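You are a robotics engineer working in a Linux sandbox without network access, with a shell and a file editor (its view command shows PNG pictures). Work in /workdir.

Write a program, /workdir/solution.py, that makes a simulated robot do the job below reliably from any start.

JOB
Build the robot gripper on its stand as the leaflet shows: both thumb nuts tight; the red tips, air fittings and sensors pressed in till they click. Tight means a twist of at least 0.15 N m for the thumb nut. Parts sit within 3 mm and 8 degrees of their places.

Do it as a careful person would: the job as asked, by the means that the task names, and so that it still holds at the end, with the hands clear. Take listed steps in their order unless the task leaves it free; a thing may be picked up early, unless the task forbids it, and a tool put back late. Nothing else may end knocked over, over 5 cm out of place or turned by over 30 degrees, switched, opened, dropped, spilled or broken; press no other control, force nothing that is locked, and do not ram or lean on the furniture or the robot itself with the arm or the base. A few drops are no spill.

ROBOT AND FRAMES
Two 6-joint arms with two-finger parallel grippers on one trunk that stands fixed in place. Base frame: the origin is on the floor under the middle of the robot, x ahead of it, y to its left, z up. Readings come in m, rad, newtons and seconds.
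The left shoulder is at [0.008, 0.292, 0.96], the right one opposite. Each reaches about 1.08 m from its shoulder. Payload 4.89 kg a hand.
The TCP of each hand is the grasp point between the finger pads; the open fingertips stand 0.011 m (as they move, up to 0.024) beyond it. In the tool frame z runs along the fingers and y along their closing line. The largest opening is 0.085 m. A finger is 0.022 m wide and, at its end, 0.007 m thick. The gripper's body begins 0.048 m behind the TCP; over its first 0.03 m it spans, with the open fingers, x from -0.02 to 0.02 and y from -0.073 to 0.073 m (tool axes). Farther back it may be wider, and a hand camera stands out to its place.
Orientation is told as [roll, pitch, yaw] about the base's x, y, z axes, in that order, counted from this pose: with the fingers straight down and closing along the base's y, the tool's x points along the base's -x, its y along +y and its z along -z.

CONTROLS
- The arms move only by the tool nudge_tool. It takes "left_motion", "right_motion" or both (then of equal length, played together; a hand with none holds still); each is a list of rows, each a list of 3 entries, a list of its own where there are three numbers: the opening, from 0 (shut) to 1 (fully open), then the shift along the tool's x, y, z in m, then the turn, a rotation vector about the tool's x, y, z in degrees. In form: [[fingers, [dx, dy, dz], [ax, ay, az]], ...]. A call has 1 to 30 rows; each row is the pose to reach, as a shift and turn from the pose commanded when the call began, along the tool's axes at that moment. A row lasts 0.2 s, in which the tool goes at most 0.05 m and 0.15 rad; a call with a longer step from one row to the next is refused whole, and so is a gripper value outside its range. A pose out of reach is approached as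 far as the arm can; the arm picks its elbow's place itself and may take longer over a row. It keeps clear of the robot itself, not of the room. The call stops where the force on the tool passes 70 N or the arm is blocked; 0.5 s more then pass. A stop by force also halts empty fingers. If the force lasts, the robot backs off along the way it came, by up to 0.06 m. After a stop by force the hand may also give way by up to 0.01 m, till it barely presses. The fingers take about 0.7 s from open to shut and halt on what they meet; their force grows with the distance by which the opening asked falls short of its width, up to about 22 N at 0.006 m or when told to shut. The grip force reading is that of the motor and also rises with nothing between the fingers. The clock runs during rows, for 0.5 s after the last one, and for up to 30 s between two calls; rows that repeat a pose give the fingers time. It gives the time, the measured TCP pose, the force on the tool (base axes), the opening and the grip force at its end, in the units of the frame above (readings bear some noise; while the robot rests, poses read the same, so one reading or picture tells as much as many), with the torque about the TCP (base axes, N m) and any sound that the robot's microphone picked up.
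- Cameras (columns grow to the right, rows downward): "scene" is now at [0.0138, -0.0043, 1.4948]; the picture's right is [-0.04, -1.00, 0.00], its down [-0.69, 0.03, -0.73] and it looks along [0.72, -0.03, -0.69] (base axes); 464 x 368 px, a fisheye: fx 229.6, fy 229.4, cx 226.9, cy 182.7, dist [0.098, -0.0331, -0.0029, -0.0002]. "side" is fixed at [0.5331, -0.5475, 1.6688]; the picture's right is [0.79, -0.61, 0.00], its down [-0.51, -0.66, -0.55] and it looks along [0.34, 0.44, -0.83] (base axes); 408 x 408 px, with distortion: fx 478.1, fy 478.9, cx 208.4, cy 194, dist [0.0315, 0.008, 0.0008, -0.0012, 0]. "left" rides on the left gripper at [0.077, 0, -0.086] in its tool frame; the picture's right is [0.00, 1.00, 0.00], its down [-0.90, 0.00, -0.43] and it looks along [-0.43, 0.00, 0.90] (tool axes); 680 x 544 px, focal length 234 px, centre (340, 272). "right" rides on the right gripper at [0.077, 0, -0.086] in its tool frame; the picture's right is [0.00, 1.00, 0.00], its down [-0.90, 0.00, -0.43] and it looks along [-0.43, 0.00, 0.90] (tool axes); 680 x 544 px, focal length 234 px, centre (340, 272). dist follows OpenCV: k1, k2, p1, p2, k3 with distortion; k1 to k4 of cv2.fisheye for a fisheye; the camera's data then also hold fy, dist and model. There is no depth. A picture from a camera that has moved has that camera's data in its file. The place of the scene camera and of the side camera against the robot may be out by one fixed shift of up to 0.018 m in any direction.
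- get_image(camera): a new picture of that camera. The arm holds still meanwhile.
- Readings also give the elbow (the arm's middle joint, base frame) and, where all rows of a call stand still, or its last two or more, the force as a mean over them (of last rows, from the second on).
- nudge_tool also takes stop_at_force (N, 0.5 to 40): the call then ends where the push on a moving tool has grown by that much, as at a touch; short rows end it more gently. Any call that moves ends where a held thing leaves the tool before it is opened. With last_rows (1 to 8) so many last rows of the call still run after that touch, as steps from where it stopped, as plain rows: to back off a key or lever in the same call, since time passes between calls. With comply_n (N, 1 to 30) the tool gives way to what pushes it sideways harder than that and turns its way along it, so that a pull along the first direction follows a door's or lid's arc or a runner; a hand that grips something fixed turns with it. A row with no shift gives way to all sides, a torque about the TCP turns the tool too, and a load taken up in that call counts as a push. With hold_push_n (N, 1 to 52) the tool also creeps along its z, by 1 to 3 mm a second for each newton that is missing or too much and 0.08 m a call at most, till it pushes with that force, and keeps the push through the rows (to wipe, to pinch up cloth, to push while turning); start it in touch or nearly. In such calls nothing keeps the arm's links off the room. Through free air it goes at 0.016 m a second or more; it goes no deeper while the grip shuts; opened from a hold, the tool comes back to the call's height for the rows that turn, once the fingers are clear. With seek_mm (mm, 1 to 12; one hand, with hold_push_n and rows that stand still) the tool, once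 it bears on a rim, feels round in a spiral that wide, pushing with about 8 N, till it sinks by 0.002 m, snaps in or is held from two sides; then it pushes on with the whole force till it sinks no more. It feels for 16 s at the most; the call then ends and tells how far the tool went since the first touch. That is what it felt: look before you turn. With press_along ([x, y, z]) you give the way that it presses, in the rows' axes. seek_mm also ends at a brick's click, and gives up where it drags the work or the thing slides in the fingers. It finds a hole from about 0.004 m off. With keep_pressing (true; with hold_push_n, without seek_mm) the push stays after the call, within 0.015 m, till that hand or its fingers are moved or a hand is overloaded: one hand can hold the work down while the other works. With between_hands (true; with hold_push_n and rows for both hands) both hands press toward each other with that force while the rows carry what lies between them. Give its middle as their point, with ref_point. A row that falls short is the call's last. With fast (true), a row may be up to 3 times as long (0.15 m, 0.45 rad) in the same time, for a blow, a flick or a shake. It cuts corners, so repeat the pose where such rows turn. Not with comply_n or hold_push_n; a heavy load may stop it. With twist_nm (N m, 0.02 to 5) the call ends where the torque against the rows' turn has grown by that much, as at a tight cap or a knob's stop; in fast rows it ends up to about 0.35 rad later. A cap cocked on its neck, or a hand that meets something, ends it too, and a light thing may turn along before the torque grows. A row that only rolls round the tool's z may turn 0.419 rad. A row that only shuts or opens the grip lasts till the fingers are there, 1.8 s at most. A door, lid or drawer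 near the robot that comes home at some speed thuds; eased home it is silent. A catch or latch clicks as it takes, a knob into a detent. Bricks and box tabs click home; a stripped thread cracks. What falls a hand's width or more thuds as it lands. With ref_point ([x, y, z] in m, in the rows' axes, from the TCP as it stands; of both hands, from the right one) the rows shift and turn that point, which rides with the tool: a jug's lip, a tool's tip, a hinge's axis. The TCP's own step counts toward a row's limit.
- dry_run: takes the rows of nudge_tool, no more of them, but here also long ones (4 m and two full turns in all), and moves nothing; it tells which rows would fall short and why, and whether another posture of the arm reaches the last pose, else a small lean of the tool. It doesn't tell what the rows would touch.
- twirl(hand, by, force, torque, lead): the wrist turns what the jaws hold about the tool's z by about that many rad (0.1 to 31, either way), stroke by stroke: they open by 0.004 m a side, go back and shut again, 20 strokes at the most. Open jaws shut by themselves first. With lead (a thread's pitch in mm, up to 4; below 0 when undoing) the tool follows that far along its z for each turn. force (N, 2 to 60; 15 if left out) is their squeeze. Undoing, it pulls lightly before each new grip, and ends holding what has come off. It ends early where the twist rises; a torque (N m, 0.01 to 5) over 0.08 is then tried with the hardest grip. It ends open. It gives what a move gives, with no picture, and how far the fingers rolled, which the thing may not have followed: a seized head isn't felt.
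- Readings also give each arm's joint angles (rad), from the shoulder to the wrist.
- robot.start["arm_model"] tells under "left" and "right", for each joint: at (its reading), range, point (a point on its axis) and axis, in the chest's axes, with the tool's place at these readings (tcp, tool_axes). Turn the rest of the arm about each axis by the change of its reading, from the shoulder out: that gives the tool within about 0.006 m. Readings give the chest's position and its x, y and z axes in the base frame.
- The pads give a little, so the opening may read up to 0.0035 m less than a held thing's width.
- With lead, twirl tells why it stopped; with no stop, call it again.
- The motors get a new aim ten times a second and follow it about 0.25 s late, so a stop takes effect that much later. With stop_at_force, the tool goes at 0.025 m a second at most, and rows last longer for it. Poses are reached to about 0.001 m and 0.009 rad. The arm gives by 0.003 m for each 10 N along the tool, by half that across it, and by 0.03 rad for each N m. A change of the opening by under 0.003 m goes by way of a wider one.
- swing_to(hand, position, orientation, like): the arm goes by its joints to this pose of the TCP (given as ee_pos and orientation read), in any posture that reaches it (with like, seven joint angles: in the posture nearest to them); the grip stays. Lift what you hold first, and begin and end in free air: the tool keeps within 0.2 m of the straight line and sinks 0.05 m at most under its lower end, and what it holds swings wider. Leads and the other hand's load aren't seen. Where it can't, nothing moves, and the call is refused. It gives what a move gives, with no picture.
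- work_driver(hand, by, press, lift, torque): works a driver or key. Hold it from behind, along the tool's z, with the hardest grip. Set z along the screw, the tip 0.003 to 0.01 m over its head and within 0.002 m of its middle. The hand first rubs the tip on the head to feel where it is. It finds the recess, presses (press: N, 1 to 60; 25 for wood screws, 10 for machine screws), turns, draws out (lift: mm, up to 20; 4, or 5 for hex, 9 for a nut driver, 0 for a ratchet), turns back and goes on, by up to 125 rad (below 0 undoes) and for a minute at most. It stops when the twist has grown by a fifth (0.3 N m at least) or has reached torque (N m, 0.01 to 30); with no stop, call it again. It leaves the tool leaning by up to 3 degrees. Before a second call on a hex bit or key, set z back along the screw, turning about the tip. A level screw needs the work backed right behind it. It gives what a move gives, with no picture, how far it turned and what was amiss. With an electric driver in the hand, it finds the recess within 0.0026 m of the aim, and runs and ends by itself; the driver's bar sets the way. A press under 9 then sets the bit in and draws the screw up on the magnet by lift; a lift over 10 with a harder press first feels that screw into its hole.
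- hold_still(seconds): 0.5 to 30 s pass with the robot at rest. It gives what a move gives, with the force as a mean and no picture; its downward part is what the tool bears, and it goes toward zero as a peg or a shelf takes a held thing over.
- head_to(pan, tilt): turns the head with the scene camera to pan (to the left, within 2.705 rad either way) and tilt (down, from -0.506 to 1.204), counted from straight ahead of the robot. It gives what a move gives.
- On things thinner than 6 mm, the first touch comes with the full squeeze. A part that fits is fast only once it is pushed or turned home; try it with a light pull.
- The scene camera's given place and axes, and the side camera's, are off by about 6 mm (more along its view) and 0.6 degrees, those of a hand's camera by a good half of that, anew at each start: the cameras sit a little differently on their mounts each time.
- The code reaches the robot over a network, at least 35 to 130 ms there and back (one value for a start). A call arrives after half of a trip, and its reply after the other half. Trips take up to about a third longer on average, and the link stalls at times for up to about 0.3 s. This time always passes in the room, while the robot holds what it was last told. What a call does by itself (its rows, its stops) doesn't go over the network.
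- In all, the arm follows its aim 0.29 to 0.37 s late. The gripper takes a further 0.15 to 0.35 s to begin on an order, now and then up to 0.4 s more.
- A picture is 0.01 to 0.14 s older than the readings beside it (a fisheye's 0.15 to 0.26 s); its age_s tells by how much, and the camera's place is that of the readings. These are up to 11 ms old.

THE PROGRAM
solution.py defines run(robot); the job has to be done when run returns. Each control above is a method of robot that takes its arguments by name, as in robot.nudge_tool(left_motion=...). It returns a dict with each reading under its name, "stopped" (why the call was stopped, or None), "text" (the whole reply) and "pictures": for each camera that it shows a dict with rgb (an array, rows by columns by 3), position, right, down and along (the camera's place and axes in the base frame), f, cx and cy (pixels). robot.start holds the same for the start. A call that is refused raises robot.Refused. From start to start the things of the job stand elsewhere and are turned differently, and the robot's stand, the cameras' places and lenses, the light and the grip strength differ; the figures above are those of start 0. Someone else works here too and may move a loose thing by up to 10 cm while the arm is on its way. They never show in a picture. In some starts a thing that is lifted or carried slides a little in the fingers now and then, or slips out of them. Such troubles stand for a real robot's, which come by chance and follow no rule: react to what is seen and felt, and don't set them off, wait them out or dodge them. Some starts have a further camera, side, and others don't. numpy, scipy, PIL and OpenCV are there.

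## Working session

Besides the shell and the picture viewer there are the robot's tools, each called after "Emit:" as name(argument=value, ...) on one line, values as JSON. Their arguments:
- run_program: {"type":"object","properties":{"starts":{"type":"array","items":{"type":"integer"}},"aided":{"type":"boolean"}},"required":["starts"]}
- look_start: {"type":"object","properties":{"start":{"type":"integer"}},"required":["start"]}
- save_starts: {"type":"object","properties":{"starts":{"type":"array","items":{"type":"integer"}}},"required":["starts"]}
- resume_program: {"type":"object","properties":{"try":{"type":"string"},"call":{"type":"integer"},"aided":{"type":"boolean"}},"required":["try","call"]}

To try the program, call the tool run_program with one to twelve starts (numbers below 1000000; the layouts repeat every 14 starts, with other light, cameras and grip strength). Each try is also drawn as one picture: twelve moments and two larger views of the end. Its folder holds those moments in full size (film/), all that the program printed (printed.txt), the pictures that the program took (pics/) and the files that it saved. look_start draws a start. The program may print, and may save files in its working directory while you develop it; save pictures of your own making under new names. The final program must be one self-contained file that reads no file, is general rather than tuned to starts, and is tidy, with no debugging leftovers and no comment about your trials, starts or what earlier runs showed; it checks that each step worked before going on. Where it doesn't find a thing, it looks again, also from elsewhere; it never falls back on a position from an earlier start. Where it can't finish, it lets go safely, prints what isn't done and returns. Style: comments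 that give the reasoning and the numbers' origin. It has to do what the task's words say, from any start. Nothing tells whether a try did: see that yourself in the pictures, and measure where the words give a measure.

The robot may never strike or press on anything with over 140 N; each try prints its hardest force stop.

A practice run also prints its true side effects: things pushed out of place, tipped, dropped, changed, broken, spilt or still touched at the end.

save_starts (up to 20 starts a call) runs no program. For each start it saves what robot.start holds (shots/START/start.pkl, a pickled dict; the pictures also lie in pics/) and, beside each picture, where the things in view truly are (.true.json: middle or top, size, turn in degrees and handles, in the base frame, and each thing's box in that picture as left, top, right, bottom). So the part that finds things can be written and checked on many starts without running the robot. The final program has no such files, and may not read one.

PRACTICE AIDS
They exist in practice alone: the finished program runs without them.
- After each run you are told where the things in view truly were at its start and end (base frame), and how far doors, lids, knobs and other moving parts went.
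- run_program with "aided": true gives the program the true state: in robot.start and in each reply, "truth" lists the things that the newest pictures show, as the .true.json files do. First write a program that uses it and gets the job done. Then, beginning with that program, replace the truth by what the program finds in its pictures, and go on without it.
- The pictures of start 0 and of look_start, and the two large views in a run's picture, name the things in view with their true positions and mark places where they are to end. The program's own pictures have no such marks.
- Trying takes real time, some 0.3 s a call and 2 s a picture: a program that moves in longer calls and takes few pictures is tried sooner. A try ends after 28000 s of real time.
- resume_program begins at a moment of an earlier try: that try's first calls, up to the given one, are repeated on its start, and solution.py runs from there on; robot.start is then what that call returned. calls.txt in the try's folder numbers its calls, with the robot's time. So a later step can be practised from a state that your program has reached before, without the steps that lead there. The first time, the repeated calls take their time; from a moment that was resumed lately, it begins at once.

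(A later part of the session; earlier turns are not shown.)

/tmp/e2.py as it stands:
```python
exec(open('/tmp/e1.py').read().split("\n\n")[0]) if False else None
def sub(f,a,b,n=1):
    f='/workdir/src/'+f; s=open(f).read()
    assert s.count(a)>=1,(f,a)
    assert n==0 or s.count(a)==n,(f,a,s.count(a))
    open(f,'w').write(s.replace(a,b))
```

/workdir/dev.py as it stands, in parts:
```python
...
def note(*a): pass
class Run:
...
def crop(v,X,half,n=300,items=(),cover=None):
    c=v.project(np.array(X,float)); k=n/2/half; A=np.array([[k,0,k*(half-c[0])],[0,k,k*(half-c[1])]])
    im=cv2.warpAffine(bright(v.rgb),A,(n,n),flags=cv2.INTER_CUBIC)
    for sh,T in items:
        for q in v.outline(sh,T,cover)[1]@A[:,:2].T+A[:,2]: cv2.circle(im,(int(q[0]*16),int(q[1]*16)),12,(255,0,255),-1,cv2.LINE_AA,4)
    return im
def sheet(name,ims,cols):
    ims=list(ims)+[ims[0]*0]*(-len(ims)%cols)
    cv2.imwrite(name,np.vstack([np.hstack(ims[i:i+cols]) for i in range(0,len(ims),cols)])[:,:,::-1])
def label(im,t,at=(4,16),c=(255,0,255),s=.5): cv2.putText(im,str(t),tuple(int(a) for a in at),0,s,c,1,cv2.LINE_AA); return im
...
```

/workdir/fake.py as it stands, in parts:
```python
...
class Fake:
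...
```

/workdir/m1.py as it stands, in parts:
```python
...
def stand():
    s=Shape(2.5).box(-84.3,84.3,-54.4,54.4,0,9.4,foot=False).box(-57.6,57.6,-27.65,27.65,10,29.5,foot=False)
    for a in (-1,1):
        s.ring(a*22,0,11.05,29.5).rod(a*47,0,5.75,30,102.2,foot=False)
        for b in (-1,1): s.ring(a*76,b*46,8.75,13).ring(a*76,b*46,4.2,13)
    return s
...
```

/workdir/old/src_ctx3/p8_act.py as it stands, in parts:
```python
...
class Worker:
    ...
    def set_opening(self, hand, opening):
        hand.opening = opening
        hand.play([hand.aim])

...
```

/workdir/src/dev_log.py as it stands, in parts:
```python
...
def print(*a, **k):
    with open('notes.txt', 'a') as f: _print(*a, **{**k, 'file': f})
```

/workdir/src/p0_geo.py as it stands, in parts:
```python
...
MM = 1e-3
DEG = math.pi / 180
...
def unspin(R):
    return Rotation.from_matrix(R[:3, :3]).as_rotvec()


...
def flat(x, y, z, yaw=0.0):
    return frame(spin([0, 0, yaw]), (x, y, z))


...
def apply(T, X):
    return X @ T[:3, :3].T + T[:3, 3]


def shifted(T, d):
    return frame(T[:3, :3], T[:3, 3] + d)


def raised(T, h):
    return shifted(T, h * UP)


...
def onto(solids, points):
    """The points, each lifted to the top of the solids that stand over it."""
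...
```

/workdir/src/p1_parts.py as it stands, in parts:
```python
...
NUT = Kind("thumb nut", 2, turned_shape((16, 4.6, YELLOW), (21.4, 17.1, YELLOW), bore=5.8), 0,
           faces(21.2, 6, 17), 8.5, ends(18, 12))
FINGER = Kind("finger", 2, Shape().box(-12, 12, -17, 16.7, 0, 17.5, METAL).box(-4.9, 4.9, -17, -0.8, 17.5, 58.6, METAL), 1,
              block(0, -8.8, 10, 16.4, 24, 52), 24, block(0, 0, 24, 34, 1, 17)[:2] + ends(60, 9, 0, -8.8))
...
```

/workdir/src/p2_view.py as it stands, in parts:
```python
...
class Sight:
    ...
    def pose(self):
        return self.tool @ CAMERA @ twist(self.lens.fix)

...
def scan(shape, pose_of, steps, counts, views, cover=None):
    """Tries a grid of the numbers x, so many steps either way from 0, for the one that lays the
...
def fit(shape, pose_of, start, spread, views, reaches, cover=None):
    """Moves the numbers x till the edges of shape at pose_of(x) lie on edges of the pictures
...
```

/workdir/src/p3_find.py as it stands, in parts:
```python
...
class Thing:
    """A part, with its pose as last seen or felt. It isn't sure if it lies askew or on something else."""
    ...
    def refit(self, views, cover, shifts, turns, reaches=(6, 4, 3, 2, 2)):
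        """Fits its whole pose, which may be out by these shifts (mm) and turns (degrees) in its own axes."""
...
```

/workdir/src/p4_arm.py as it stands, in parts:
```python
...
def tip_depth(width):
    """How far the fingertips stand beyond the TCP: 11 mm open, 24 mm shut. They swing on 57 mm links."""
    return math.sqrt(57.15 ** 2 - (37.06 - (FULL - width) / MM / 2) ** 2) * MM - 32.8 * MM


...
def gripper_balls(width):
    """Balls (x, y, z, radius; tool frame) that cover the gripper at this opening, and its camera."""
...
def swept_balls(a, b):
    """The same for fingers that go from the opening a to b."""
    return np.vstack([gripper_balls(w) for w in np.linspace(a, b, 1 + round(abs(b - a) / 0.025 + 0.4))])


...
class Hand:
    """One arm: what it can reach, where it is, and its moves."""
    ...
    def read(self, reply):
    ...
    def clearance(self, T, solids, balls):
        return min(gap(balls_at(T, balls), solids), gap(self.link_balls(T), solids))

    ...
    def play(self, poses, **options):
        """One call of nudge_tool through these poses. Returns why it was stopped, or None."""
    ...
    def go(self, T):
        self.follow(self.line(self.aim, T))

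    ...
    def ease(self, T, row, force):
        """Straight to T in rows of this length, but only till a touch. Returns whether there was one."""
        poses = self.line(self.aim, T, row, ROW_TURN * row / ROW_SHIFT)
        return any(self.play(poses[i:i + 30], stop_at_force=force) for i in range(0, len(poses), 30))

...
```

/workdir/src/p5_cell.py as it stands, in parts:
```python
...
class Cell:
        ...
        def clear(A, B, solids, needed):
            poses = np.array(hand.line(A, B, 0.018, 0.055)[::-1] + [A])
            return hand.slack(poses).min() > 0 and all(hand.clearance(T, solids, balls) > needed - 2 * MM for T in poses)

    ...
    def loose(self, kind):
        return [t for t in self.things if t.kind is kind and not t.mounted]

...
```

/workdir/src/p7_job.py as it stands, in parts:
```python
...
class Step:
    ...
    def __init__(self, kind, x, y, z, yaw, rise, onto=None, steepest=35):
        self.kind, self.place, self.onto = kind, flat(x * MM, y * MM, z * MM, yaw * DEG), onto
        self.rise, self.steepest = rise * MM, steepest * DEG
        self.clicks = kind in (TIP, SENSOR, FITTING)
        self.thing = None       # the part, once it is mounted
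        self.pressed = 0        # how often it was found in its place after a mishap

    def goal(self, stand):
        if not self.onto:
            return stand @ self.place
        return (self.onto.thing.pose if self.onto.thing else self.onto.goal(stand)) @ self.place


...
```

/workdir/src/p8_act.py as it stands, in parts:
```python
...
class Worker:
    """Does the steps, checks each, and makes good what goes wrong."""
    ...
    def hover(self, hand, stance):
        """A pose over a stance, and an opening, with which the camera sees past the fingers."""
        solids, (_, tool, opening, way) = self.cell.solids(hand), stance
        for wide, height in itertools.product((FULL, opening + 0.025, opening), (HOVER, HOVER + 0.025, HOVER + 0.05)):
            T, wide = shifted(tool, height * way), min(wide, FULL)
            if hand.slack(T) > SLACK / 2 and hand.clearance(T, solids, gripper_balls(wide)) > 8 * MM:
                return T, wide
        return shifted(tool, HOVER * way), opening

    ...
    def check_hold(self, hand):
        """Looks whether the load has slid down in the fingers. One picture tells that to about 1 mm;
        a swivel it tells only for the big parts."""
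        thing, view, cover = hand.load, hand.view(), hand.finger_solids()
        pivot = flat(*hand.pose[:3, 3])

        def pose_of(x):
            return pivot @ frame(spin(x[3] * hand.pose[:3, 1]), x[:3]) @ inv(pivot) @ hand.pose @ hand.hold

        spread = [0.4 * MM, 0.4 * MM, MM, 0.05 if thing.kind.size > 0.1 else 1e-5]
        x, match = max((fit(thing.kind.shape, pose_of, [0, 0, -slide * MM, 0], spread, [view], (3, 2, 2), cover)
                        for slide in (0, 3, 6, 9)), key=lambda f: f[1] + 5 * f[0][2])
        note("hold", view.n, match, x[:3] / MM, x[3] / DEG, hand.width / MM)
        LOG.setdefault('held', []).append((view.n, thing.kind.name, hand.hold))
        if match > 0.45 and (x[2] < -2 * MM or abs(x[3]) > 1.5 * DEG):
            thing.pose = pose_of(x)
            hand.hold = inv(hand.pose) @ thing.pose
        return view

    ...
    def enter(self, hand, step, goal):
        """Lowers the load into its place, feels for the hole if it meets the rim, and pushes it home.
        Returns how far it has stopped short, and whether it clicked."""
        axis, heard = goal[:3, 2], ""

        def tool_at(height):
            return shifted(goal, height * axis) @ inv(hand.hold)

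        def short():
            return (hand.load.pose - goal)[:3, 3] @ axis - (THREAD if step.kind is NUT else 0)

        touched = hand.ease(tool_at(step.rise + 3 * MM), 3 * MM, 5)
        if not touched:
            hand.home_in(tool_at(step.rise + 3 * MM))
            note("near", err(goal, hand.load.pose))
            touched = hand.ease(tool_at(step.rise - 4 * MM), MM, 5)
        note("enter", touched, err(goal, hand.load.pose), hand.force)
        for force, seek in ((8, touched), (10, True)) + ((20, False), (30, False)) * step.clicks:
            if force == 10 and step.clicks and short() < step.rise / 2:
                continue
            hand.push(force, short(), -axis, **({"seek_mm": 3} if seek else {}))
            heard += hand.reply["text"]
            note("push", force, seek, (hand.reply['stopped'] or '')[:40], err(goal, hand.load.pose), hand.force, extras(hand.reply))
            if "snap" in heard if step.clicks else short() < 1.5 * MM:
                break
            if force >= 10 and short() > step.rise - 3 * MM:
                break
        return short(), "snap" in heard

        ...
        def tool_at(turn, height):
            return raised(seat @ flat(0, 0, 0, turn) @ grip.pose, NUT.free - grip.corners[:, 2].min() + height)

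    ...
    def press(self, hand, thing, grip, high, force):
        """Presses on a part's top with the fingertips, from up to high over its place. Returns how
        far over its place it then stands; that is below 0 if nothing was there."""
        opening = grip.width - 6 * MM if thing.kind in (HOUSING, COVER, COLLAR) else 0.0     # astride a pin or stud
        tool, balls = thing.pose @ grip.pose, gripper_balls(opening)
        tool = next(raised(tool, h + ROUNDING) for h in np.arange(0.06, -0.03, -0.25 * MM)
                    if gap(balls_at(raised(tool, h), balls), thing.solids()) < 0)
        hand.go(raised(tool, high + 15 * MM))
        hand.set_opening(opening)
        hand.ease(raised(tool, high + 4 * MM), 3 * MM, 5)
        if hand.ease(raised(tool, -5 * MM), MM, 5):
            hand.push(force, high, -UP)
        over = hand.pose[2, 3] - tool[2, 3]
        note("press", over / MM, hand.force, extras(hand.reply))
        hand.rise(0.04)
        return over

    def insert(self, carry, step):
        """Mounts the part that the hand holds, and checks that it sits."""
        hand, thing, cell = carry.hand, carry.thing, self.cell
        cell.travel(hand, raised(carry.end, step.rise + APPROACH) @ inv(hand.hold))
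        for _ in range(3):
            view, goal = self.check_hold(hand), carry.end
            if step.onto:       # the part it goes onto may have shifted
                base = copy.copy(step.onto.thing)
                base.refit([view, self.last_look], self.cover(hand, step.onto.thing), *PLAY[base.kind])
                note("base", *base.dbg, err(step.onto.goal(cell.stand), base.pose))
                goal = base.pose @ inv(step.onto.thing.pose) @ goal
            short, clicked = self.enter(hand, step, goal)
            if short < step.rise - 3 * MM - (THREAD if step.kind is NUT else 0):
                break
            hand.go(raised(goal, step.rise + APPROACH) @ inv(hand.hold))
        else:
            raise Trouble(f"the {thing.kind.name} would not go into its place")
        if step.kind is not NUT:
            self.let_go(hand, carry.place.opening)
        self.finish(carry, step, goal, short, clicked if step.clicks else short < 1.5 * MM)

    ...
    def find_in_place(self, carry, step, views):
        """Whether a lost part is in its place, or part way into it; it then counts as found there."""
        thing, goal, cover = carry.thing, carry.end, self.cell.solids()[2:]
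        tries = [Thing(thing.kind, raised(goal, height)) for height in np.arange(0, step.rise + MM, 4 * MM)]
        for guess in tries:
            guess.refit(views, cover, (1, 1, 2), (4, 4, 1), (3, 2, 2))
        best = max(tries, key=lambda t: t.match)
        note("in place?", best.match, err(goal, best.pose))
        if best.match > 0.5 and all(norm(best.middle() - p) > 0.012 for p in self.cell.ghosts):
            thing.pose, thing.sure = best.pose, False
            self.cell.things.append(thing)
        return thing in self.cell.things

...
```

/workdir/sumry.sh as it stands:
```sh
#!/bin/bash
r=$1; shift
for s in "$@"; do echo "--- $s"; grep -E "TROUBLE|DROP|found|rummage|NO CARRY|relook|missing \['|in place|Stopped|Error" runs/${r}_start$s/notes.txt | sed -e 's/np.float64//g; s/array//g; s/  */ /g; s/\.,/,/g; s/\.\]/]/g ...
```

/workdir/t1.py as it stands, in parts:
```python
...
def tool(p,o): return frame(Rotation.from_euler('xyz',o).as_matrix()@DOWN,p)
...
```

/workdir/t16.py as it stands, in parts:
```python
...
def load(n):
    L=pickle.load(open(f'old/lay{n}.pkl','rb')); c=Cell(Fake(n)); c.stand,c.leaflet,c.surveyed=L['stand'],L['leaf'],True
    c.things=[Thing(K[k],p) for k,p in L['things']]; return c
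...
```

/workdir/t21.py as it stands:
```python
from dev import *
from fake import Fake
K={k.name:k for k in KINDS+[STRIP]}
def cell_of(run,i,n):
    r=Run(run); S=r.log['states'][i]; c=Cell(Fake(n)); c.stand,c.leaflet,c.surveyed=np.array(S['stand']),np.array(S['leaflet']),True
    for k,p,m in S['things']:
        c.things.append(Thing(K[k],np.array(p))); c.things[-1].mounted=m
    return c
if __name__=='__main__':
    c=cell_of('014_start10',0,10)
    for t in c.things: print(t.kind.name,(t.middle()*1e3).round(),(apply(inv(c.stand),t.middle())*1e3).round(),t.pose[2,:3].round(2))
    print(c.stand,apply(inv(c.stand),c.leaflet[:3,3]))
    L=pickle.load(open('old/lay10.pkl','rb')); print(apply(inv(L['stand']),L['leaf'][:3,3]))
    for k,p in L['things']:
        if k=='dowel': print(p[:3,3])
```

View /tmp/a.png

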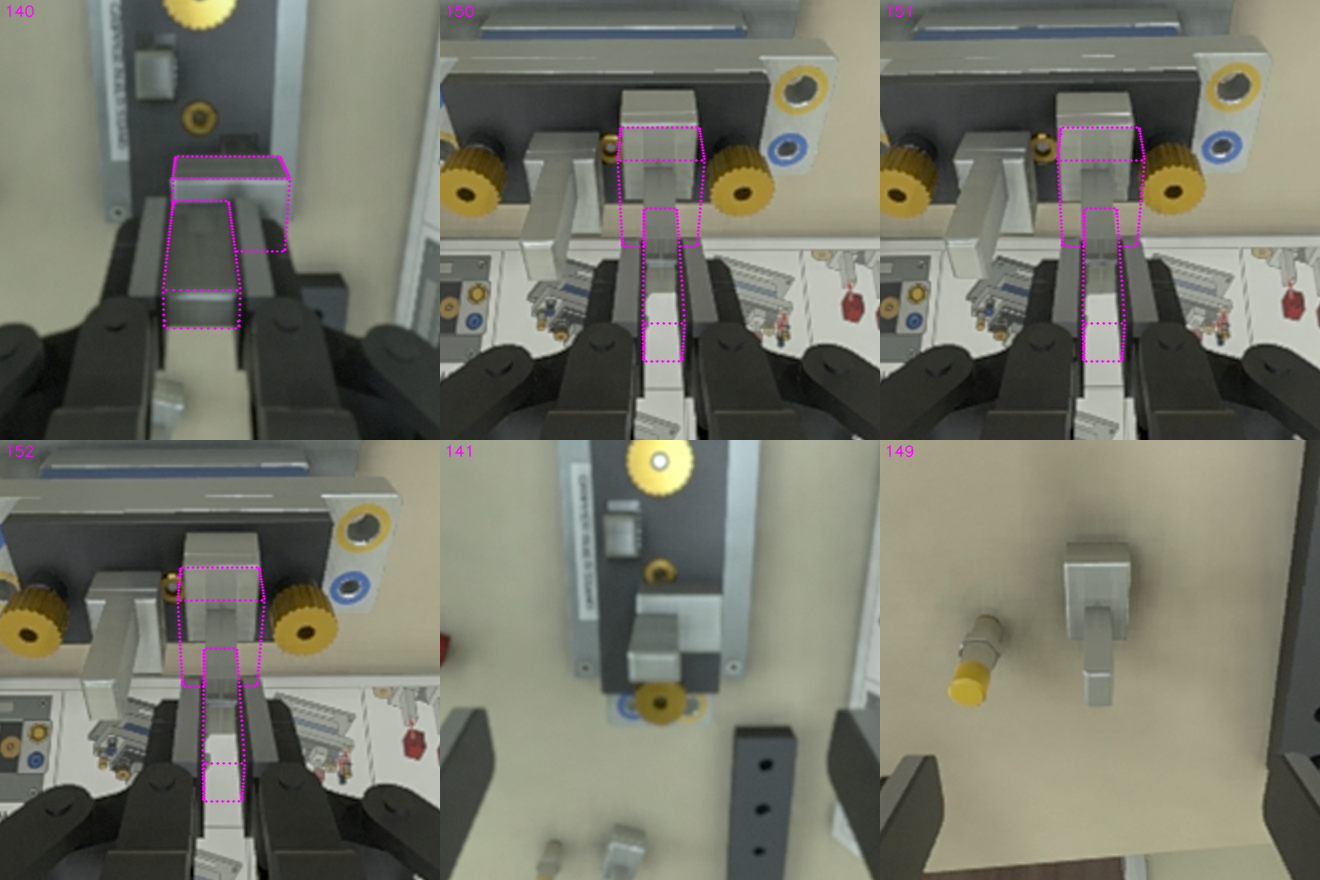

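```bash
cd /workdir && cat > t51.py <<'E'
from t21 import *
for run in sys.argv[1:]:
    r=Run(run); seen={}
    T=r.log['truth']; st=[t for v in T.values() for t in v if 'stand' in t['name']]
    print(run, st[-1])
    yaw=unspin(r.stand)[2]; S=flat(*st[-1]['centre'][:2],.74,yaw)
    for n in sorted(T)[-3:]:
        for t in T[n]:
            p=(apply(inv(S),np.array(t['centre']))*1e3).round(1)
            if abs(p[0])<90 and abs(p[1])<50: seen[(t['name'],p[0]>0 if 'rack' not in t['name'] else p[1]>0)]=(p,t['yaw'],t['tilt'])
    for k in sorted(seen): print('  ',k[0],*seen[k])
E
python3 t51.py 021_start35 021_start37 | cut -c1-200; grep -h -i -E "place|mark|end" shots/0/pics/*scene.true.json | head -3 | cut -c1-600
```

```text
Traceback (most recent call last):
  File "/workdir/t51.py", line 5, in <module>
    print(run, st[-1])
               ~~^^^^
IndexError: list index out of range
```

```bash
cd /workdir && sed -i "s/^    T=r.log\['truth'\].*/    T=r.log['truth']; print(run,{t['name'] for v in T.values() for t in v})/; /print(run, st/d; s/S=flat(\*st.*/S=r.stand/" t51.py && python3 t51.py 021_start35 021_start37 | cut -c1-400; head -c 1500 shots/0/pics/*side.true.json
```

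```text
021_start35 {'spacer collar', 'toothed rack', 'air fitting', 'adapter plate', 'jaw sensor', 'cover plate', 'pinion', 'gripper housing', 'thumb nut', 'finger tip', 'gripper finger', 'short dowel'}
   adapter plate [-0.2  0.2 37. ] 45.0 0
   air fitting [ 74.8 -13.9  67. ] -74.0 0
   cover plate [-0.2  0.2 78. ] -135.0 0
   finger tip [-18.6   3.  137. ] -136.0 3
   gripper finger [-17.8  -7.6 113. ] 45.0 3
   gripper finger [ 18.2   7.3 113. ] -135.0 3
   gripper housing [-0.2  0.2 62. ] -135.0 0
   jaw sensor [-75.1 -14.   68. ] -21.0 0
   pinion [-0.2  0.2 72. ] -15.0 0
   short dowel [-21.4   0.2  28. ] -3.0 0
   short dowel [21.7 -0.5 28. ] 29.0 0
   spacer collar [-46.8   0.2  86. ] 16.0 0
   spacer collar [47.2 -0.5 86. ] -85.0 0
   thumb nut [-46.8   0.2 100. ] -133.0 0
   toothed rack [  1.2 -15.4  79. ] 45.0 0
   toothed rack [-0.9 15.  79. ] -135.0 0
021_start37 {'spacer collar', 'toothed rack', 'air fitting', 'adapter plate', 'jaw sensor', 'cover plate', 'pinion', 'gripper housing', 'thumb nut', 'finger tip', 'gripper finger', 'short dowel'}
   adapter plate [-0.1  0.1 37. ] -90.0 0
   air fitting [-75.1  14.1  67. ] -110.0 0
   cover plate [-0.1  0.1 78. ] -90.0 0
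   finger tip [ 18.9  -2.9 137. ] 90.0 3
   gripper finger [-21.1  -6.9 113. ] 90.0 3
   gripper finger [ 18.9   7.1 113. ] -90.0 3
   gripper housing [-0.1  0.1 62. ] -90.0 0
   jaw sensor [74.9 14.2 68. ] 172.0 0
   pinion [-0.1  0.1 72. ] -115.0 0
   short dowel [-22.1   0.1  28. ] 3.0 0
   short dowel [21.9  0.1 28. ] 49.0 0
   spacer collar [-47.1   1.1  86. ] 17.0 0
   spacer collar [46.9  0.1 86. ] -7.0 0
   thumb nut [-47.1   0.1 100. ] -48.0 0
   toothed rack [ -2.1 -14.9  79. ] 90.0 0
   toothed rack [-0.1 15.1 79. ] -90.0 0
{"time_s": 0.0, "things": [{"name": "adapter plate", "centre": [0.82, 0.253, 0.747], "size": [0.116, 0.056, 0.014], "yaw": -74.0, "tilt": 0, "foot_top_z": [0.74, 0.754], "box": [77, 117, 125, 154]}, {"name": "gripper housing", "centre": [0.921, 0.159, 0.758], "size": [0.176, 0.056, 0.036], "yaw": -96.0, "tilt": 0, "foot_top_z": [0.74, 0.776], "box": [130, 111, 182, 170]}, {"name": "pinion", "centre": [0.676, -0.001, 0.75], "size": [0.017, 0.017, 0.02], "yaw": -23.0, "tilt": 0, "foot_top_z": [0.74, 0.76], "box": [98, 231, 108, 242]}, {"name": "cover plate", "centre": [0.741, 0.11, 0.756], "size": [0.116, 0.056, 0.008], "yaw": -117.0, "tilt": 0, "foot_top_z": [0.752, 0.76], "box": [88, 164, 117, 210]}, {"name": "short dowel", "centre": [0.832, -0.317, 0.754], "size": [0.01, 0.01, 0.028], "yaw": -128.0, "tilt": 0, "foot_top_z": [0.74, 0.768], "box": [248, 298, 254, 308]}, {"name": "toothed rack", "centre": [0.663, 0.224, 0.757], "size": [0.064, 0.013, 0.034], "yaw": 18.0, "tilt": 0, "foot_top_z": [0.74, 0.774], "box": [37, 158, 62, 185]}, {"name": "spacer collar", "centre": [0.628, 0.126, 0.744], "size": [0.016, 0.016, 0.009], "yaw": -130.0, "tilt": 0, "foot_top_z": [0.74, 0.749], "box": [52, 205, 60, 213]}, {"name": "gripper finger", "centre":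 [1.032, -0.334, 0.77], "size": [0.024, 0.034, 0.06], "yaw": -23.0, "tilt": 0, "foot_top_z": [0.74, 0.8], "box": [319, 245, 339, 266]}, {"name": "short dowel", "centre": [0.802, -0.294, 0.754], "size": [0.01, 0.01, 0.028], "yaw": -35.0, "t
```

```bash
cd /workdir && python3 -c "
import cv2; im=cv2.imread('runs/021_start35/film.png'); print(im.shape)"; ls runs/021_start35 runs/021_start35/film start0 start0/pics; cat runs/021_start35/printed.txt | cut -c1-300 | head -20
```

```text
(1000, 1280, 3)
runs/021_start35:
calls.txt
film
film.png
log.pkl
notes.txt
pics
printed.txt
solution.py

runs/021_start35/film:
00_0s.png
01_64s.png
02_107s.png
03_225s.png
04_380s.png
05_528s.png
06_822s.png
07_1182s.png
08_1468s.png
09_1812s.png
10_2123s.png
11_2506s.png

start0:
pics

start0/pics:
000_left.json
000_left.png
000_right.json
000_right.png
000_scene.json
000_scene.png
000_side.json
000_side.png
UNDONE [] calls 988
```

View /workdir/runs/021_start35/film.png

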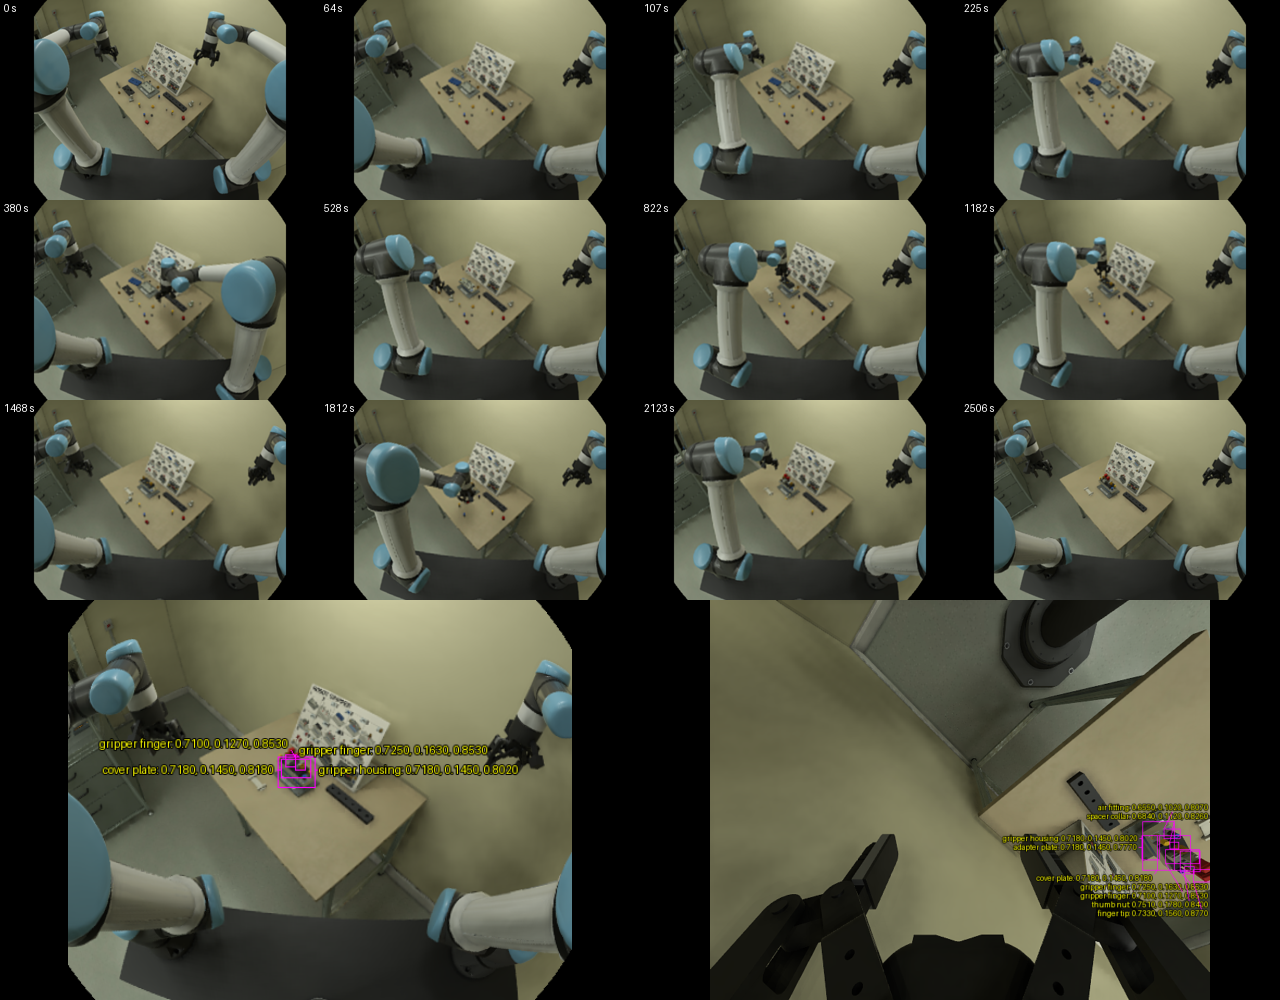

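```bash
cd /workdir && cat > t52.py <<'E'
from t21 import *
for run in sys.argv[1:]:
    r=Run(run); T=r.log['truth']; print(run)
    for sgn in (1,-1):
        last=None; out=[]
        for n in sorted(T):
            cur=[]
            for t in T[n]:
                p=(apply(inv(r.stand),np.array(t['centre']))*1e3).round()
                if abs(p[0])<40 and abs(p[1])<30 and p[0]*sgn>0 and ((t['name']=='gripper finger' and abs(p[2]-113)<2) or (t['name']=='finger tip' and abs(p[2]-137)<2)): cur.append(f"{t['name'][0]}({p[0]:.0f},{p[1]:.0f})t{t['tilt']}")
            cur=' '.join(sorted(cur))
            if cur and cur!=last: out.append(f'{n}:{cur}'); last=cur
        print('  ',' | '.join(out))
E
python3 t52.py 021_start35 021_start37 021_start32 021_start31 021_start39 021_start30| cut -c1-600
```

```text
021_start35
   177:g(18,8)t3 | 183:g(18,7)t3
   180:g(-18,-8)t3 | 186:f(-19,3)t3 g(-18,-8)t3
021_start37
   98:g(19,7)t3 | 111:f(19,-3)t3 g(19,7)t3
   108:g(-21,-7)t3
021_start32
   184:g(18,7)t3 | 190:f(18,-2)t3 g(18,8)t3
   187:g(-19,-8)t3
021_start31
   71:g(20,8)t3
   
021_start39
   208:g(18,7)t3
   
021_start30
   232:g(19,8)t3
   
```

```bash
cd /workdir && cat > /tmp/p.py <<'E'
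exec(open('/tmp/e2.py').read())
sub('p7_job.py','''        self.rise, self.steepest = rise * MM, steepest * DEG
''','''        self.ideal = onto.ideal @ self.place if onto else self.place
        self.rise, self.steepest = rise * MM, steepest * DEG
''')
sub('p7_job.py','''        if not self.onto:
            return stand @ self.place
        return (self.onto.thing.pose if self.onto.thing else self.onto.goal(stand)) @ self.place
''','''        return self.onto.thing.pose @ self.place if self.onto and self.onto.thing else stand @ self.ideal
''')
sub('p8_act.py','''hand.clearance(T, solids, gripper_balls(wide)) > 8 * MM''','''hand.clearance(T, solids, swept_balls(opening, wide)) > 8 * MM''')
sub('p8_act.py','''        spread = [0.4 * MM, 0.4 * MM, MM, 0.05 if thing.kind.size > 0.1 else 1e-5]
        x, match = max((fit(thing.kind.shape, pose_of, [0, 0, -slide * MM, 0], spread, [view], (3, 2, 2), cover)
                        for slide in (0, 3, 6, 9)), key=lambda f: f[1] + 5 * f[0][2])
''','''        spread = [0.4 * MM, 0.4 * MM, MM, 0.05 if thing.kind.size > 0.1 else 1e-5]
        held = tip_depth(hand.width) - apply(hand.hold, thing.kind.shape.corners)[:, 2].min()
        x, match = max((fit(thing.kind.shape, pose_of, [0, 0, -slide, 0], spread, [view], (3, 2, 2), cover)
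                        for slide in np.arange(0, max(MM, held), 3 * MM)), key=lambda f: f[1] + 5 * f[0][2])
''')
sub('p8_act.py','''        touched = hand.ease(tool_at(step.rise + 3 * MM), 3 * MM, 5)
        if not touched:
''','''        inside = short() < step.rise / 2        # it has slid down in the fingers
        touched = not inside and hand.ease(tool_at(step.rise + 3 * MM), 3 * MM, 5)
        if not (touched or inside):
''')
sub('p8_act.py','''        hand.go(raised(tool, high + 15 * MM))
        hand.set_opening(opening)
''','''        hand.go(raised(tool, max(high + 15 * MM, hand.aim[2, 3] - tool[2, 3])))
        hand.set_opening(opening)
''')
sub('p8_act.py','''        if step.kind is not NUT:
            self.let_go''','''        if step.onto:       # feeling for the hole can drag the rack by 3.4 mm; it is slid back to the middle
            along, middle = cell.stand[:3, 0], (cell.stand @ step.ideal)[:3, 3]
            back = (middle - thing.pose[:3, 3]) @ along
            if abs(back) > MM:
                hand.play([hand.pose] + [shifted(hand.pose, back * along)] * 2)
                note("recentre", back / MM, (middle - thing.pose[:3, 3]) @ along / MM, hand.force)
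            goal = shifted(goal, (middle - goal[:3, 3]) @ along * along)
        if step.kind is not NUT:
            self.let_go''')
sub('p8_act.py','''        for guess in tries:
            guess.refit(views, cover, (1, 1, 2), (4, 4, 1), (3, 2, 2))
''','''        for guess in tries:
            guess.pose = shifted(guess.pose, scan(thing.kind.shape, functools.partial(shifted, guess.pose),
                                                  [MM] * 3, (4, 4, 1) if step.onto else (1, 1, 1), views, cover))
            guess.refit(views, cover, (1, 1, 2), (4, 4, 1), (3, 2, 2))
''')
E
python3 /tmp/p.py; cat > t53.py <<'E'
# replays check_hold on logged pictures
from t21 import *
import types
for run in sys.argv[1:]:
    r=Run(run); out=[]
    for n,k,h in r.log['held']:
        v=r[n]; H=Hand(Fake(0),'left'); H.pose,H.width,H.hold=v.tool,v.width,h; H.load=Thing(K[k],v.tool@h); H.view=lambda:v
        L=[]; note=lambda *a:L.append(a)
        Worker.check_hold.__globals__['note']=note
        Worker(None,None).check_hold(H); a=L[0]
        if a[3][2]<-2 or a[2]<.45: out.append(f'{n}:{k[:4]} m{a[2]:.2f} z{a[3][2]:.1f}')
        r.cache.clear()
    print(run,len(r.log['held']),' | '.join(out),flush=True)
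E
(python3 t53.py 021_start40 021_start39 021_start32 021_start35 021_start37 021_start30 021_start31 & python3 t53.py 020_start15 020_start18 020_start19 020_start21 020_start22 020_start26 020_start27; wait)
```

```text
021_start40 18 150:fing m0.67 z-23.8 | 151:fing m0.58 z-21.2 | 152:fing m0.64 z-20.9
020_start15 22 
021_start39 20 134:dowe m0.42 z0.3
020_start18 21 
021_start32 23 161:coll m0.43 z0.2 | 172:coll m0.42 z0.2 | 181:fing m0.54 z-2.3
020_start19 33 61:coll m0.82 z-3.0 | 162:red  m0.61 z-2.7 | 433:red  m0.51 z-5.1
021_start35 24 46:dowe m0.64 z-2.3
020_start21 27 109:fing m0.64 z-23.0 | 110:fing m0.73 z-15.8 | 111:fing m0.68 z-14.8 | 135:air  m0.41 z-0.0
021_start37 24 
020_start22 23 
021_start30 20 54:dowe m0.63 z-2.2 | 77:dowe m0.63 z-3.0 | 117:dowe m0.39 z-2.2
021_start31 14 51:coll m0.76 z-3.1
020_start26 23 39:dowe m0.63 z-2.5
020_start27 26 25:dowe m0.60 z-2.2 | 118:fing m0.63 z-3.6
```

```bash
cd /workdir && grep -A36 "#### step 13" runs/020_start21/notes.txt | cut -c1-150; cat t46.py; python3 - <<'E'
import pickle,numpy as np
np.set_printoptions(suppress=True,precision=1,linewidth=150)
for run,a,b in (('021_start40',612,617),):
    L=pickle.load(open(f'/workdir/runs/{run}/log.pkl','rb'))
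    for m in L['moves']:
        if a<=m[9]<=b: print(m[9],m[2][:3,3]*1e3,m[3],m[5],m[7],[l for l in m[8].split('\n') if l.startswith((m[0]+'_width',m[0]+'_grip','t:')) or 'sound' in l or 'hear' in l])
E
```

```text
[501] #### step 13 t 1267.0 cpu 184.45
[501] == finger left True 0.0 (0.0, 0.0, 0.0) 24.6
[503] hover 108 0.69 [ 0.12 -0.37  0.  ] 0.07
[508] shut 16.0 [ 1.2 -0.8  0.1] [-0.   0.5  0.  -0.1 -0.2  0. ] [-0.2  0.6  0.8] 28.8
[512] hold 109 0.51 [-0.09 -0.26 -3.35] -0.0 16.0
[512] base 0.49 [ 0.76 -0.15  0.04] [ 0.06  0.02 -0.07] [-0.1 -0.   0.1  0.1  0.1 -0.1]
[513] enter True [ 0.2 -0.2 19.4 -0.  -0.1  0. ] [-0.2  0.  -0.1]
[514] push 8 True  [-1.  -0.8 18.  -0.1 -0.5 -1.1] [ 1.4 -2.   8. ] the left tool went since the first touch: [-0.0019, -0.0005, -0.0014]
[515] push 10 True  [-2.  -0.2 16.7 -0.4 -0.3 -0.5] [ 0.6 -4.3  9.9] the left tool went since the first touch: [-0.0005, 0.0009, -0.0012]
[517] hold 110 0.55 [0.22 0.09 0.2 ] -0.0 16.0
[517] base 0.5 [-4.12 -0.02 -0.04] [ 0.02 -0.04 -0.  ] [-3.  -2.9  0.   0.1  0.1 -0.1]
[518] near [ 0.1  0.5 16.6  0.1 -0.4  0.5]
[519] enter True [-0.1  0.6 16.6  0.1 -0.3  0.5] [ 0.4 -0.5  0.7]
[520] push 8 True  [ 1.2  2.2 16.1 -0.1  0.1 -0.1] [-1.  -4.   8.1] the left tool went since the first touch: [0.0015, 0.0018, -0.0008]
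[521] push 10 True  [ 1.8  0.5 14.9  0.4 -0.6 -0.8] [1.  2.8 7.5] the left tool went since the first touch: [-0.0001, -0.0019, -0.0008]
[523] hold 111 0.58 [ -0.25  -0.22 -10.48] 0.0 16.0
[523] base 0.7 [ 1.93 -0.03 -0.  ] [ 0.02  0.02 -0.03] [-1.6 -1.6  0.   0.1  0.1 -0.1]
[525] near [ 0.5  0.1 16.6 -0.2  0.1 -1.2]
[526] enter False [-0.7 -0.  10.4 -0.1  0.  -1.2] [-0.3  0.1  0. ]
[527] push 8 False  [-0.2 -0.   4.4  0.2 -0.1 -1.2] [-0.5  0.5  7.9] 
[528] push 10 True  [0.9 1.4 4.  0.  0.  0.4] [-2.2 -1.9  7.5] the left tool went since the first touch: [0.0012, 0.0019, -0.0006]
[532] after 112 0.73 [1.81 0.46 0.49] [2.7  0.24 0.84]
[537] press 0.08 [-1.5 -0.2 12.1] 
[538] #### step 14 t 1402.9 cpu 188.9
[538] == red tip left True 0.16 (0.0, 0.0, 0.0) 3.0
[540] hover 113 0.9 [-0.62  0.14  0.  ] 2.53
[547] shut 23.0 [ 0.7 -0.6 -0.3] [ 0.8  0.2  0.7 -0.  -0.1 -0.2] [-0.3 -0.1  0. ] 31.6
[551] hold 114 0.76 [-0.03  0.1   0.11] 0.0 23.0
[551] base 0.81 [ 0.22 -0.08 -0.03] [ 1.26 -1.11  0.22] [ 0.6  0.3  0.7 -2.8 -1.5  0.6]
[553] near [-0.6  0.7 18.9  0.   0.2 -0.3]
[554] enter False [-0.5  0.3 13.5  0.   0.2 -0.3] [-0.6 -0.7  2.2]
[555] push 8 False  [ 0.8  0.7 -0.5  0.2  0.  -0.2] [-1.5  0.5  7.4] heard: snap
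[559] after 115 0.84 [-0.81  0.29 -0.27] [ 0.69 -0.6  -1.05]
[559] #### step 15 t 1439.3 cpu 193.44
[559] == red tip left True 0.27 (0.0, 0.0, 0.0) 3.0
[561] hover 116 0.9 [0.08 0.37 0.  ] 1.7
[565] shut 22.8 [-0.1 -0.7  0.6] [-0.1 -0.8  0.5 -0.2 -0.   0.2] [-0.1 -0.4  0.2] 30.7
from t21 import *
def moves(run,a,b):
    r=Run(run)
    for m in r.log['moves']:
        if a<=m[-1]<=b: print(m[-1],m[0],'aim',(m[1][:3,3]*1e3).round(),'at',(m[2][:3,3]*1e3).round(),'yaw %.2f'%yaw_and_lean(m[2])[0],np.round(yaw_and_lean(m[2])[1],2),'rows',m[5],m[7],(m[3] or '')[:60])
    return r
if __name__=='__main__':
    r=moves('021_start30',387,394)
    S=r.log['states'][1392]
    print([(k,(np.array(p)[:3,3]*1e3).round().tolist()) for k,p,m in S['things'] if k in('adapter plate','cover plate','housing','rack')])
    r=moves('021_start38',0,9); print(r.log['states'].keys())
    c=cell_of('021_start38',99,10); 
    for h,d in zip(c.hands,r.log['states'][99]['hands']):
        h.aim=np.array(d['aim']); h.opening=FULL; c.surveyed=False
        print(h.side,h.slack(h.aim),h.posture(h.aim)[:3],h.clearance(h.aim,c.solids(h),h.balls()),c.home(h)[:3,3])
    print(c.stand[:3,3],apply(inv(c.stand),c.leaflet[:3,3]))
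612 [ 825.7 -156.5  796.1] None 1 [0.4 0.  1.4] ['t: 1639.4', 'right_width: 0.0101', 'right_grip_force: 26.1']
613 [ 824.9 -157.   822. ] None 1 [ 0.3  0.  -0.7] ['t: 1640.3', 'right_width: 0.0096', 'right_grip_force: 25.6']
614 [835.8 -58.5 883.2] None 13 [ 0.1  0.5 -0.2] ['t: 1646.7', 'right_width: 0.0096', 'right_grip_force: 25.6']
615 [849.6  78.5 904.6] None 13 [ 0.4 -0.2  0. ] ['t: 1650.1', 'right_width: 0.0101', 'right_grip_force: 25.5']
617 [850.4  79.9 904.5] stopped in row 3 (right hand): the force on the tool changed by as much as was asked; the commanded pose now lies on the row's line, as far along as the tool got 4 [-0.6  0.5  0.2] ['t: 1651.7', 'right_width: 0.0101', 'right_grip_force: 25.5']
```

```bash
cd /workdir && ./sumry.sh 021 39 32 34 31 | cut -c1-125 | head -90; cat t43.py t45.py
```

```text
--- 39
[61] DROP dowel [ 36.71 10.74 127.84]
[76] in place? 0.36 [ 0. 0. 12. 0. 0. 0]
[108] rummage 1.33 0.65 [851.53 -9.16 774.71] [0.94 0.34 0.01]
[108] found [('dowel', ([852, -9, 775]), ([0.94, 0.34, 0.01]), (0.65))]
[168] rummage 1.14 0.47 [719.12 -8.86 742.44] [0.95 0.31 0.02]
[168] relook [('dowel', ([719, -9, 742]), ([0.95, 0.31, 0.02]), 0.47)]
[228] rummage 1.11 0.46 [719.75 -7.44 743.46] [ 0.93 0.36 -0.01]
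[228] relook [('dowel', ([720, -7, 743]), ([ 0.93, 0.36, -0.01]), 0.46)]
[287] rummage 1.11 0.43 [718.19 -8.81 742.84] [ 0.94 0.33 -0.04]
[287] relook [('dowel', ([718, -9, 743]), ([ 0.94, 0.33, -0.04]), 0.43)]
[346] rummage 1.15 0.48 [718.9 -8.98 743.09] [-1. -0.04 0.01]
[346] relook [('dowel', ([719, -9, 743]), ([-1. , -0.04, 0.01]), 0.48)]
[410] rummage 1.17 0.48 [719.56 -6.12 743.16] [0.94 0.34 0.04]
[410] relook [('dowel', ([720, -6, 743]), ([0.94, 0.34, 0.04]), 0.48)]
[436] relook [('dowel', ([720, -8, 745]), ([0.97, 0.26, 0. ]), 0.54)]
[603] DROP cover plate [ -0. 0. 127.58]
[618] in place? 0.67 [ 0.1 -0.5 0. 0. -0.7 -0.2]
[628] found [('cover plate', ([855, 10, 818]), ([-0, 0, 1]), (0.69))]
[787] DROP finger [ 3.33 -10.27 167.85]
--- 32
[80] DROP dowel [-22. -0. 127.61]
[95] in place? 0.31 [0. 0. 0. 0. 0. 0]
[126] rummage 1.19 0.57 [867.19 40.48 773.22] [ 0.53 0.85 -0.01]
[126] found [('dowel', ([867, 40, 773]), ([ 0.53, 0.85, -0.01]), (0.57))]
[135] TROUBLE the dowel is caught [854. 38.3 797.2]
[181] rummage 1.3 0.69 [848.76 28.99 774.37] [ 0.68 0.73 -0.05]
[181] found [('dowel', ([849, 29, 774]), ([ 0.68, 0.73, -0.05]), (0.69))]
[234] rummage 1.16 0.54 [ 779.29 -189.7 743.87] [ 0.99 0.17 -0.03]
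[234] relook [('dowel', ([ 779, -190, 744]), ([ 0.99, 0.17, -0.03]), 0.54)]
[288] relook [('dowel', ([ 779, -188, 745]), ([0.97, 0.26, 0. ]), 0.56)]
[331] DROP adapter plate [-142.95 -11.72 128.26]
[345] found [('adapter plate', ([846, 148, 747]), ([0, 0, 1]), (0.75))]
[470] DROP collar [ 24.32 -60.5 127.62]
[485] in place? 0.23 [0. 0. 8. 0. 0. 0]
[515] rummage 1.04 0.67 [812.31 -58.13 753.52] [-0.04 0.01 1. ]
[515] found [('collar', ([812, -58, 754]), ([-0.04, 0.01, 1. ]), (0.67))]
[542] relook [('collar', ([719, 12, 744]), ([0, 0, 1]), 0.81)]
--- 34
[112] TROUBLE the fingers met something on the way to the housing [922.1 263.7 773.6]
[121] found [('housing', ([954, 349, 753]), ([0, 0, 1]), (0.7))]
[129] DROP housing [-82.95 24.26 127.76]
[206] found [('dowel', ([855, 32, 767]), ([-0, 0, 1]), (0.72))]
Stopped: a housing was not found
--- 31
[248] DROP collar [ 47. -0. 127.73]
[262] in place? 0.64 [-0.2 -0. 0.1 1.5 -1. 0. ]
[272] found [('collar', ([855, 113, 826]), ([-0, 0, 1]), (0.88))]
[401] DROP finger [-19.18 -9.13 168.26]
[416] found [('finger', ([951, 193, 757]), ([ 0. , -0.92, -0.39]), (0.66))]
[416] NO CARRY [(([951.39, 192.63, 757.26]), ([ 0. , -0.92, -0.39]))]
[428] NO CARRY [(([951.19, 192.84, 757.26]), ([ 0. , -0.92, -0.39]))]
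[443] NO CARRY [(([950.75, 192.62, 757.26]), ([ 0. , -0.92, -0.39]))]
[458] NO CARRY [(([950.81, 192.74, 757.26]), ([ 0. , -0.92, -0.39]))]
[473] NO CARRY [(([950.75, 192.64, 757.26]), ([ 0. , -0.92, -0.39]))]
[488] NO CARRY [(([950.77, 192.76, 757.26]), ([ 0. , -0.92, -0.39]))]
[503] NO CARRY [(([950.76, 193.04, 757.26]), ([ 0. , -0.92, -0.39]))]
[517] NO CARRY [(([951.26, 192.69, 757.26]), ([ 0. , -0.92, -0.39]))]
[529] NO CARRY [(([951.52, 192.52, 757.26]), ([ 0. , -0.92, -0.39]))]
[543] NO CARRY [(([951.05, 192.77, 757.26]), ([ 0. , -0.92, -0.39]))]
[557] NO CARRY [(([950.95, 192.92, 757.26]), ([ 0. , -0.92, -0.39]))]
[572] NO CARRY [(([951.46, 192.96, 757.26]), ([ 0. , -0.92, -0.39]))]
[587] NO CARRY [(([950.62, 192.75, 757.26]), ([ 0. , -0.92, -0.39]))]
[602] NO CARRY [(([950.75, 193.04, 757.26]), ([ 0. , -0.92, -0.39]))]
[616] NO CARRY [(([951.41, 192.96, 757.26]), ([ 0. , -0.92, -0.39]))]
[630] NO CARRY [(([951.3 , 192.73, 753.79]), ([0, 1, 0]))]
[642] NO CARRY [(([951.24, 192.67, 757.26]), ([ 0. , -0.92, -0.39]))]
[654] NO CARRY [(([951.5 , 192.69, 757.26]), ([ 0. , -0.92, -0.39]))]
[667] NO CARRY [(([951.2 , 192.89, 757.26]), ([ 0. , -0.92, -0.39]))]
Stopped: the finger could not be mounted
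from t21 import *
c=cell_of('020_start24',4,10); t=c.loose(PINION)[0]; t0=time.time()
k=Planner(c,t,awkward=True).into_the_open(); print(time.time()-t0)
if k:
    h=k.hand; T=k.pick.tool; print(k.cost,k.grip.family,k.pick.opening,h.side,yaw_and_lean(T),h.slack(T))
print([(T[2,:3].round(2)) for T in HOUSING.rests])
r=Run('020_start23'); c=cell_of('020_start23',3,9)
for t in c.loose(HOUSING): c.things.remove(t)
V=[r[i] for i in range(34,40)]
c.read_table(V,np.array([.904,.112,.88])); print([(t.kind.name,t.middle(),t.pose[2,:3],t.match) for t in c.loose(HOUSING)])
t0=time.time()
import dev; dev.note=print
if not c.loose(HOUSING): c.rummage(HOUSING,V)
print(time.time()-t0,[(t.kind.name,t.middle(),t.pose[2,:3],t.match) for t in c.loose(HOUSING)])
T=c.loose(HOUSING)[0].pose if c.loose(HOUSING) else flat(.987,.131,.74,-90*DEG)@HOUSING.rests[-1]
sheet('v/a.png',[label(crop(v,(.987,.131,.76),150,400,[(HOUSING.shape,T)]),v.n) for v in V],3)
from t21 import *
import dev
r=Run('019_start3'); c=cell_of('019_start3',9,3)
def show(k): print([(t.middle().round(3),t.pose[2,:3].round(2),round(float(t.match),2)) for t in c.things if t.kind is k])
show(SENSOR)
t=min(c.loose(SENSOR),key=lambda t:t.middle()[0]); near=np.array([.70,-.07,.75]); c.lose(t,near)
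dev.VERBOSE=True
c.read_table([r[i] for i in range(152,156)],near); show(SENSOR); print([k.name for k in c.missing()])
ims=[label(crop(r[i],near,120,300,[(t.kind.shape,t.pose) for t in c.things if norm(t.middle()-near)<.2]),i) for i in range(152,156)]
sheet('v/a.png',ims,4)
t=c.things[-1]
ims=[label(crop(r[i],t.middle(),45,300,[(t.kind.shape,t.pose)]*j),i) for j in (0,1) for i in range(152,156)]
sheet('v/a.png',ims,4)
```

```bash
cd /workdir && cat > t54.py <<'E'
from t21 import *
r=Run('021_start31'); print(sorted(r.log['states']))
c=cell_of('021_start31',1416,3); S=r.log['states'][1416]
t=[t for t in c.loose(FINGER) if abs(t.pose[2,2])<.9][0]
print(c.stand[:3,3],unspin(c.stand)/DEG,[h.shoulder for h in c.hands],[d['shoulder'] for d in S['hands']]); print(inv(c.stand)@t.pose, apply(inv(c.stand),c.leaflet[:3,3]))
for n in range(78,90):
    for x in r.log['truth'].get(n,[]):
        if x['name']=='gripper finger' and x['tilt']>10: print(n,x)
ims=[label(crop(r[n],t.middle(),90,400,[(FINGER.shape,t.pose)]),n) for n in range(75,81)]
sheet('/tmp/a.png',ims,3)
E
python3 t54.py | cut -c1-250 | head -12; grep -n "state" runs/021_start31/notes.txt
```

```text
[-1, 0, 1, 2, 3, 4, 5, 6, 7, 8, 9, 10, 11, 12, 13, 99, 1249, 1272, 1402, 1416]
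[0.855 0.16  0.74 ] [ -0.     -0.    -90.035] [array([ 0.06, -0.42,  0.96]), array([0.06, 0.42, 0.96])] [[0.059899999999999995, -0.42, 0.96], [0.059899999999999995, 0.42, 0.96]]
[[-0.997  0.03  -0.072 -0.031]
 [ 0.078  0.391 -0.917  0.116]
 [ 0.    -0.92  -0.392  0.022]
 [ 0.     0.     0.     1.   ]] [0.    0.124 0.   ]
78 {'name': 'gripper finger', 'centre': [0.944, 0.193, 0.751], 'size': [0.024, 0.034, 0.06], 'yaw': 85.0, 'tilt': 114, 'foot_top_z': [0.723, 0.779]}
79 {'name': 'gripper finger', 'centre': [0.944, 0.193, 0.751], 'size': [0.024, 0.034, 0.06], 'yaw': 85.0, 'tilt': 114, 'foot_top_z': [0.723, 0.779]}
80 {'name': 'gripper finger', 'centre': [0.944, 0.193, 0.751], 'size': [0.024, 0.034, 0.06], 'yaw': 85.0, 'tilt': 114, 'foot_top_z': [0.723, 0.779]}
81 {'name': 'gripper finger', 'centre': [0.944, 0.193, 0.751], 'size': [0.024, 0.034, 0.06], 'yaw': 85.0, 'tilt': 114, 'foot_top_z': [0.723, 0.779]}
82 {'name': 'gripper finger', 'centre': [0.944, 0.193, 0.751], 'size': [0.024, 0.034, 0.06], 'yaw': 85.0, 'tilt': 114, 'foot_top_z': [0.723, 0.779]}
83 {'name': 'gripper finger', 'centre': [0.944, 0.193, 0.751], 'size': [0.024, 0.034, 0.06], 'yaw': 85.0, 'tilt': 114, 'foot_top_z': [0.723, 0.779]}
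93:[249] recover state 1249 view 53
98:[272] recovered state 1272 view 60 cpu 141.47
154:[402] recover state 1402 view 73
156:[416] recovered state 1416 view 79 cpu 161.03
```

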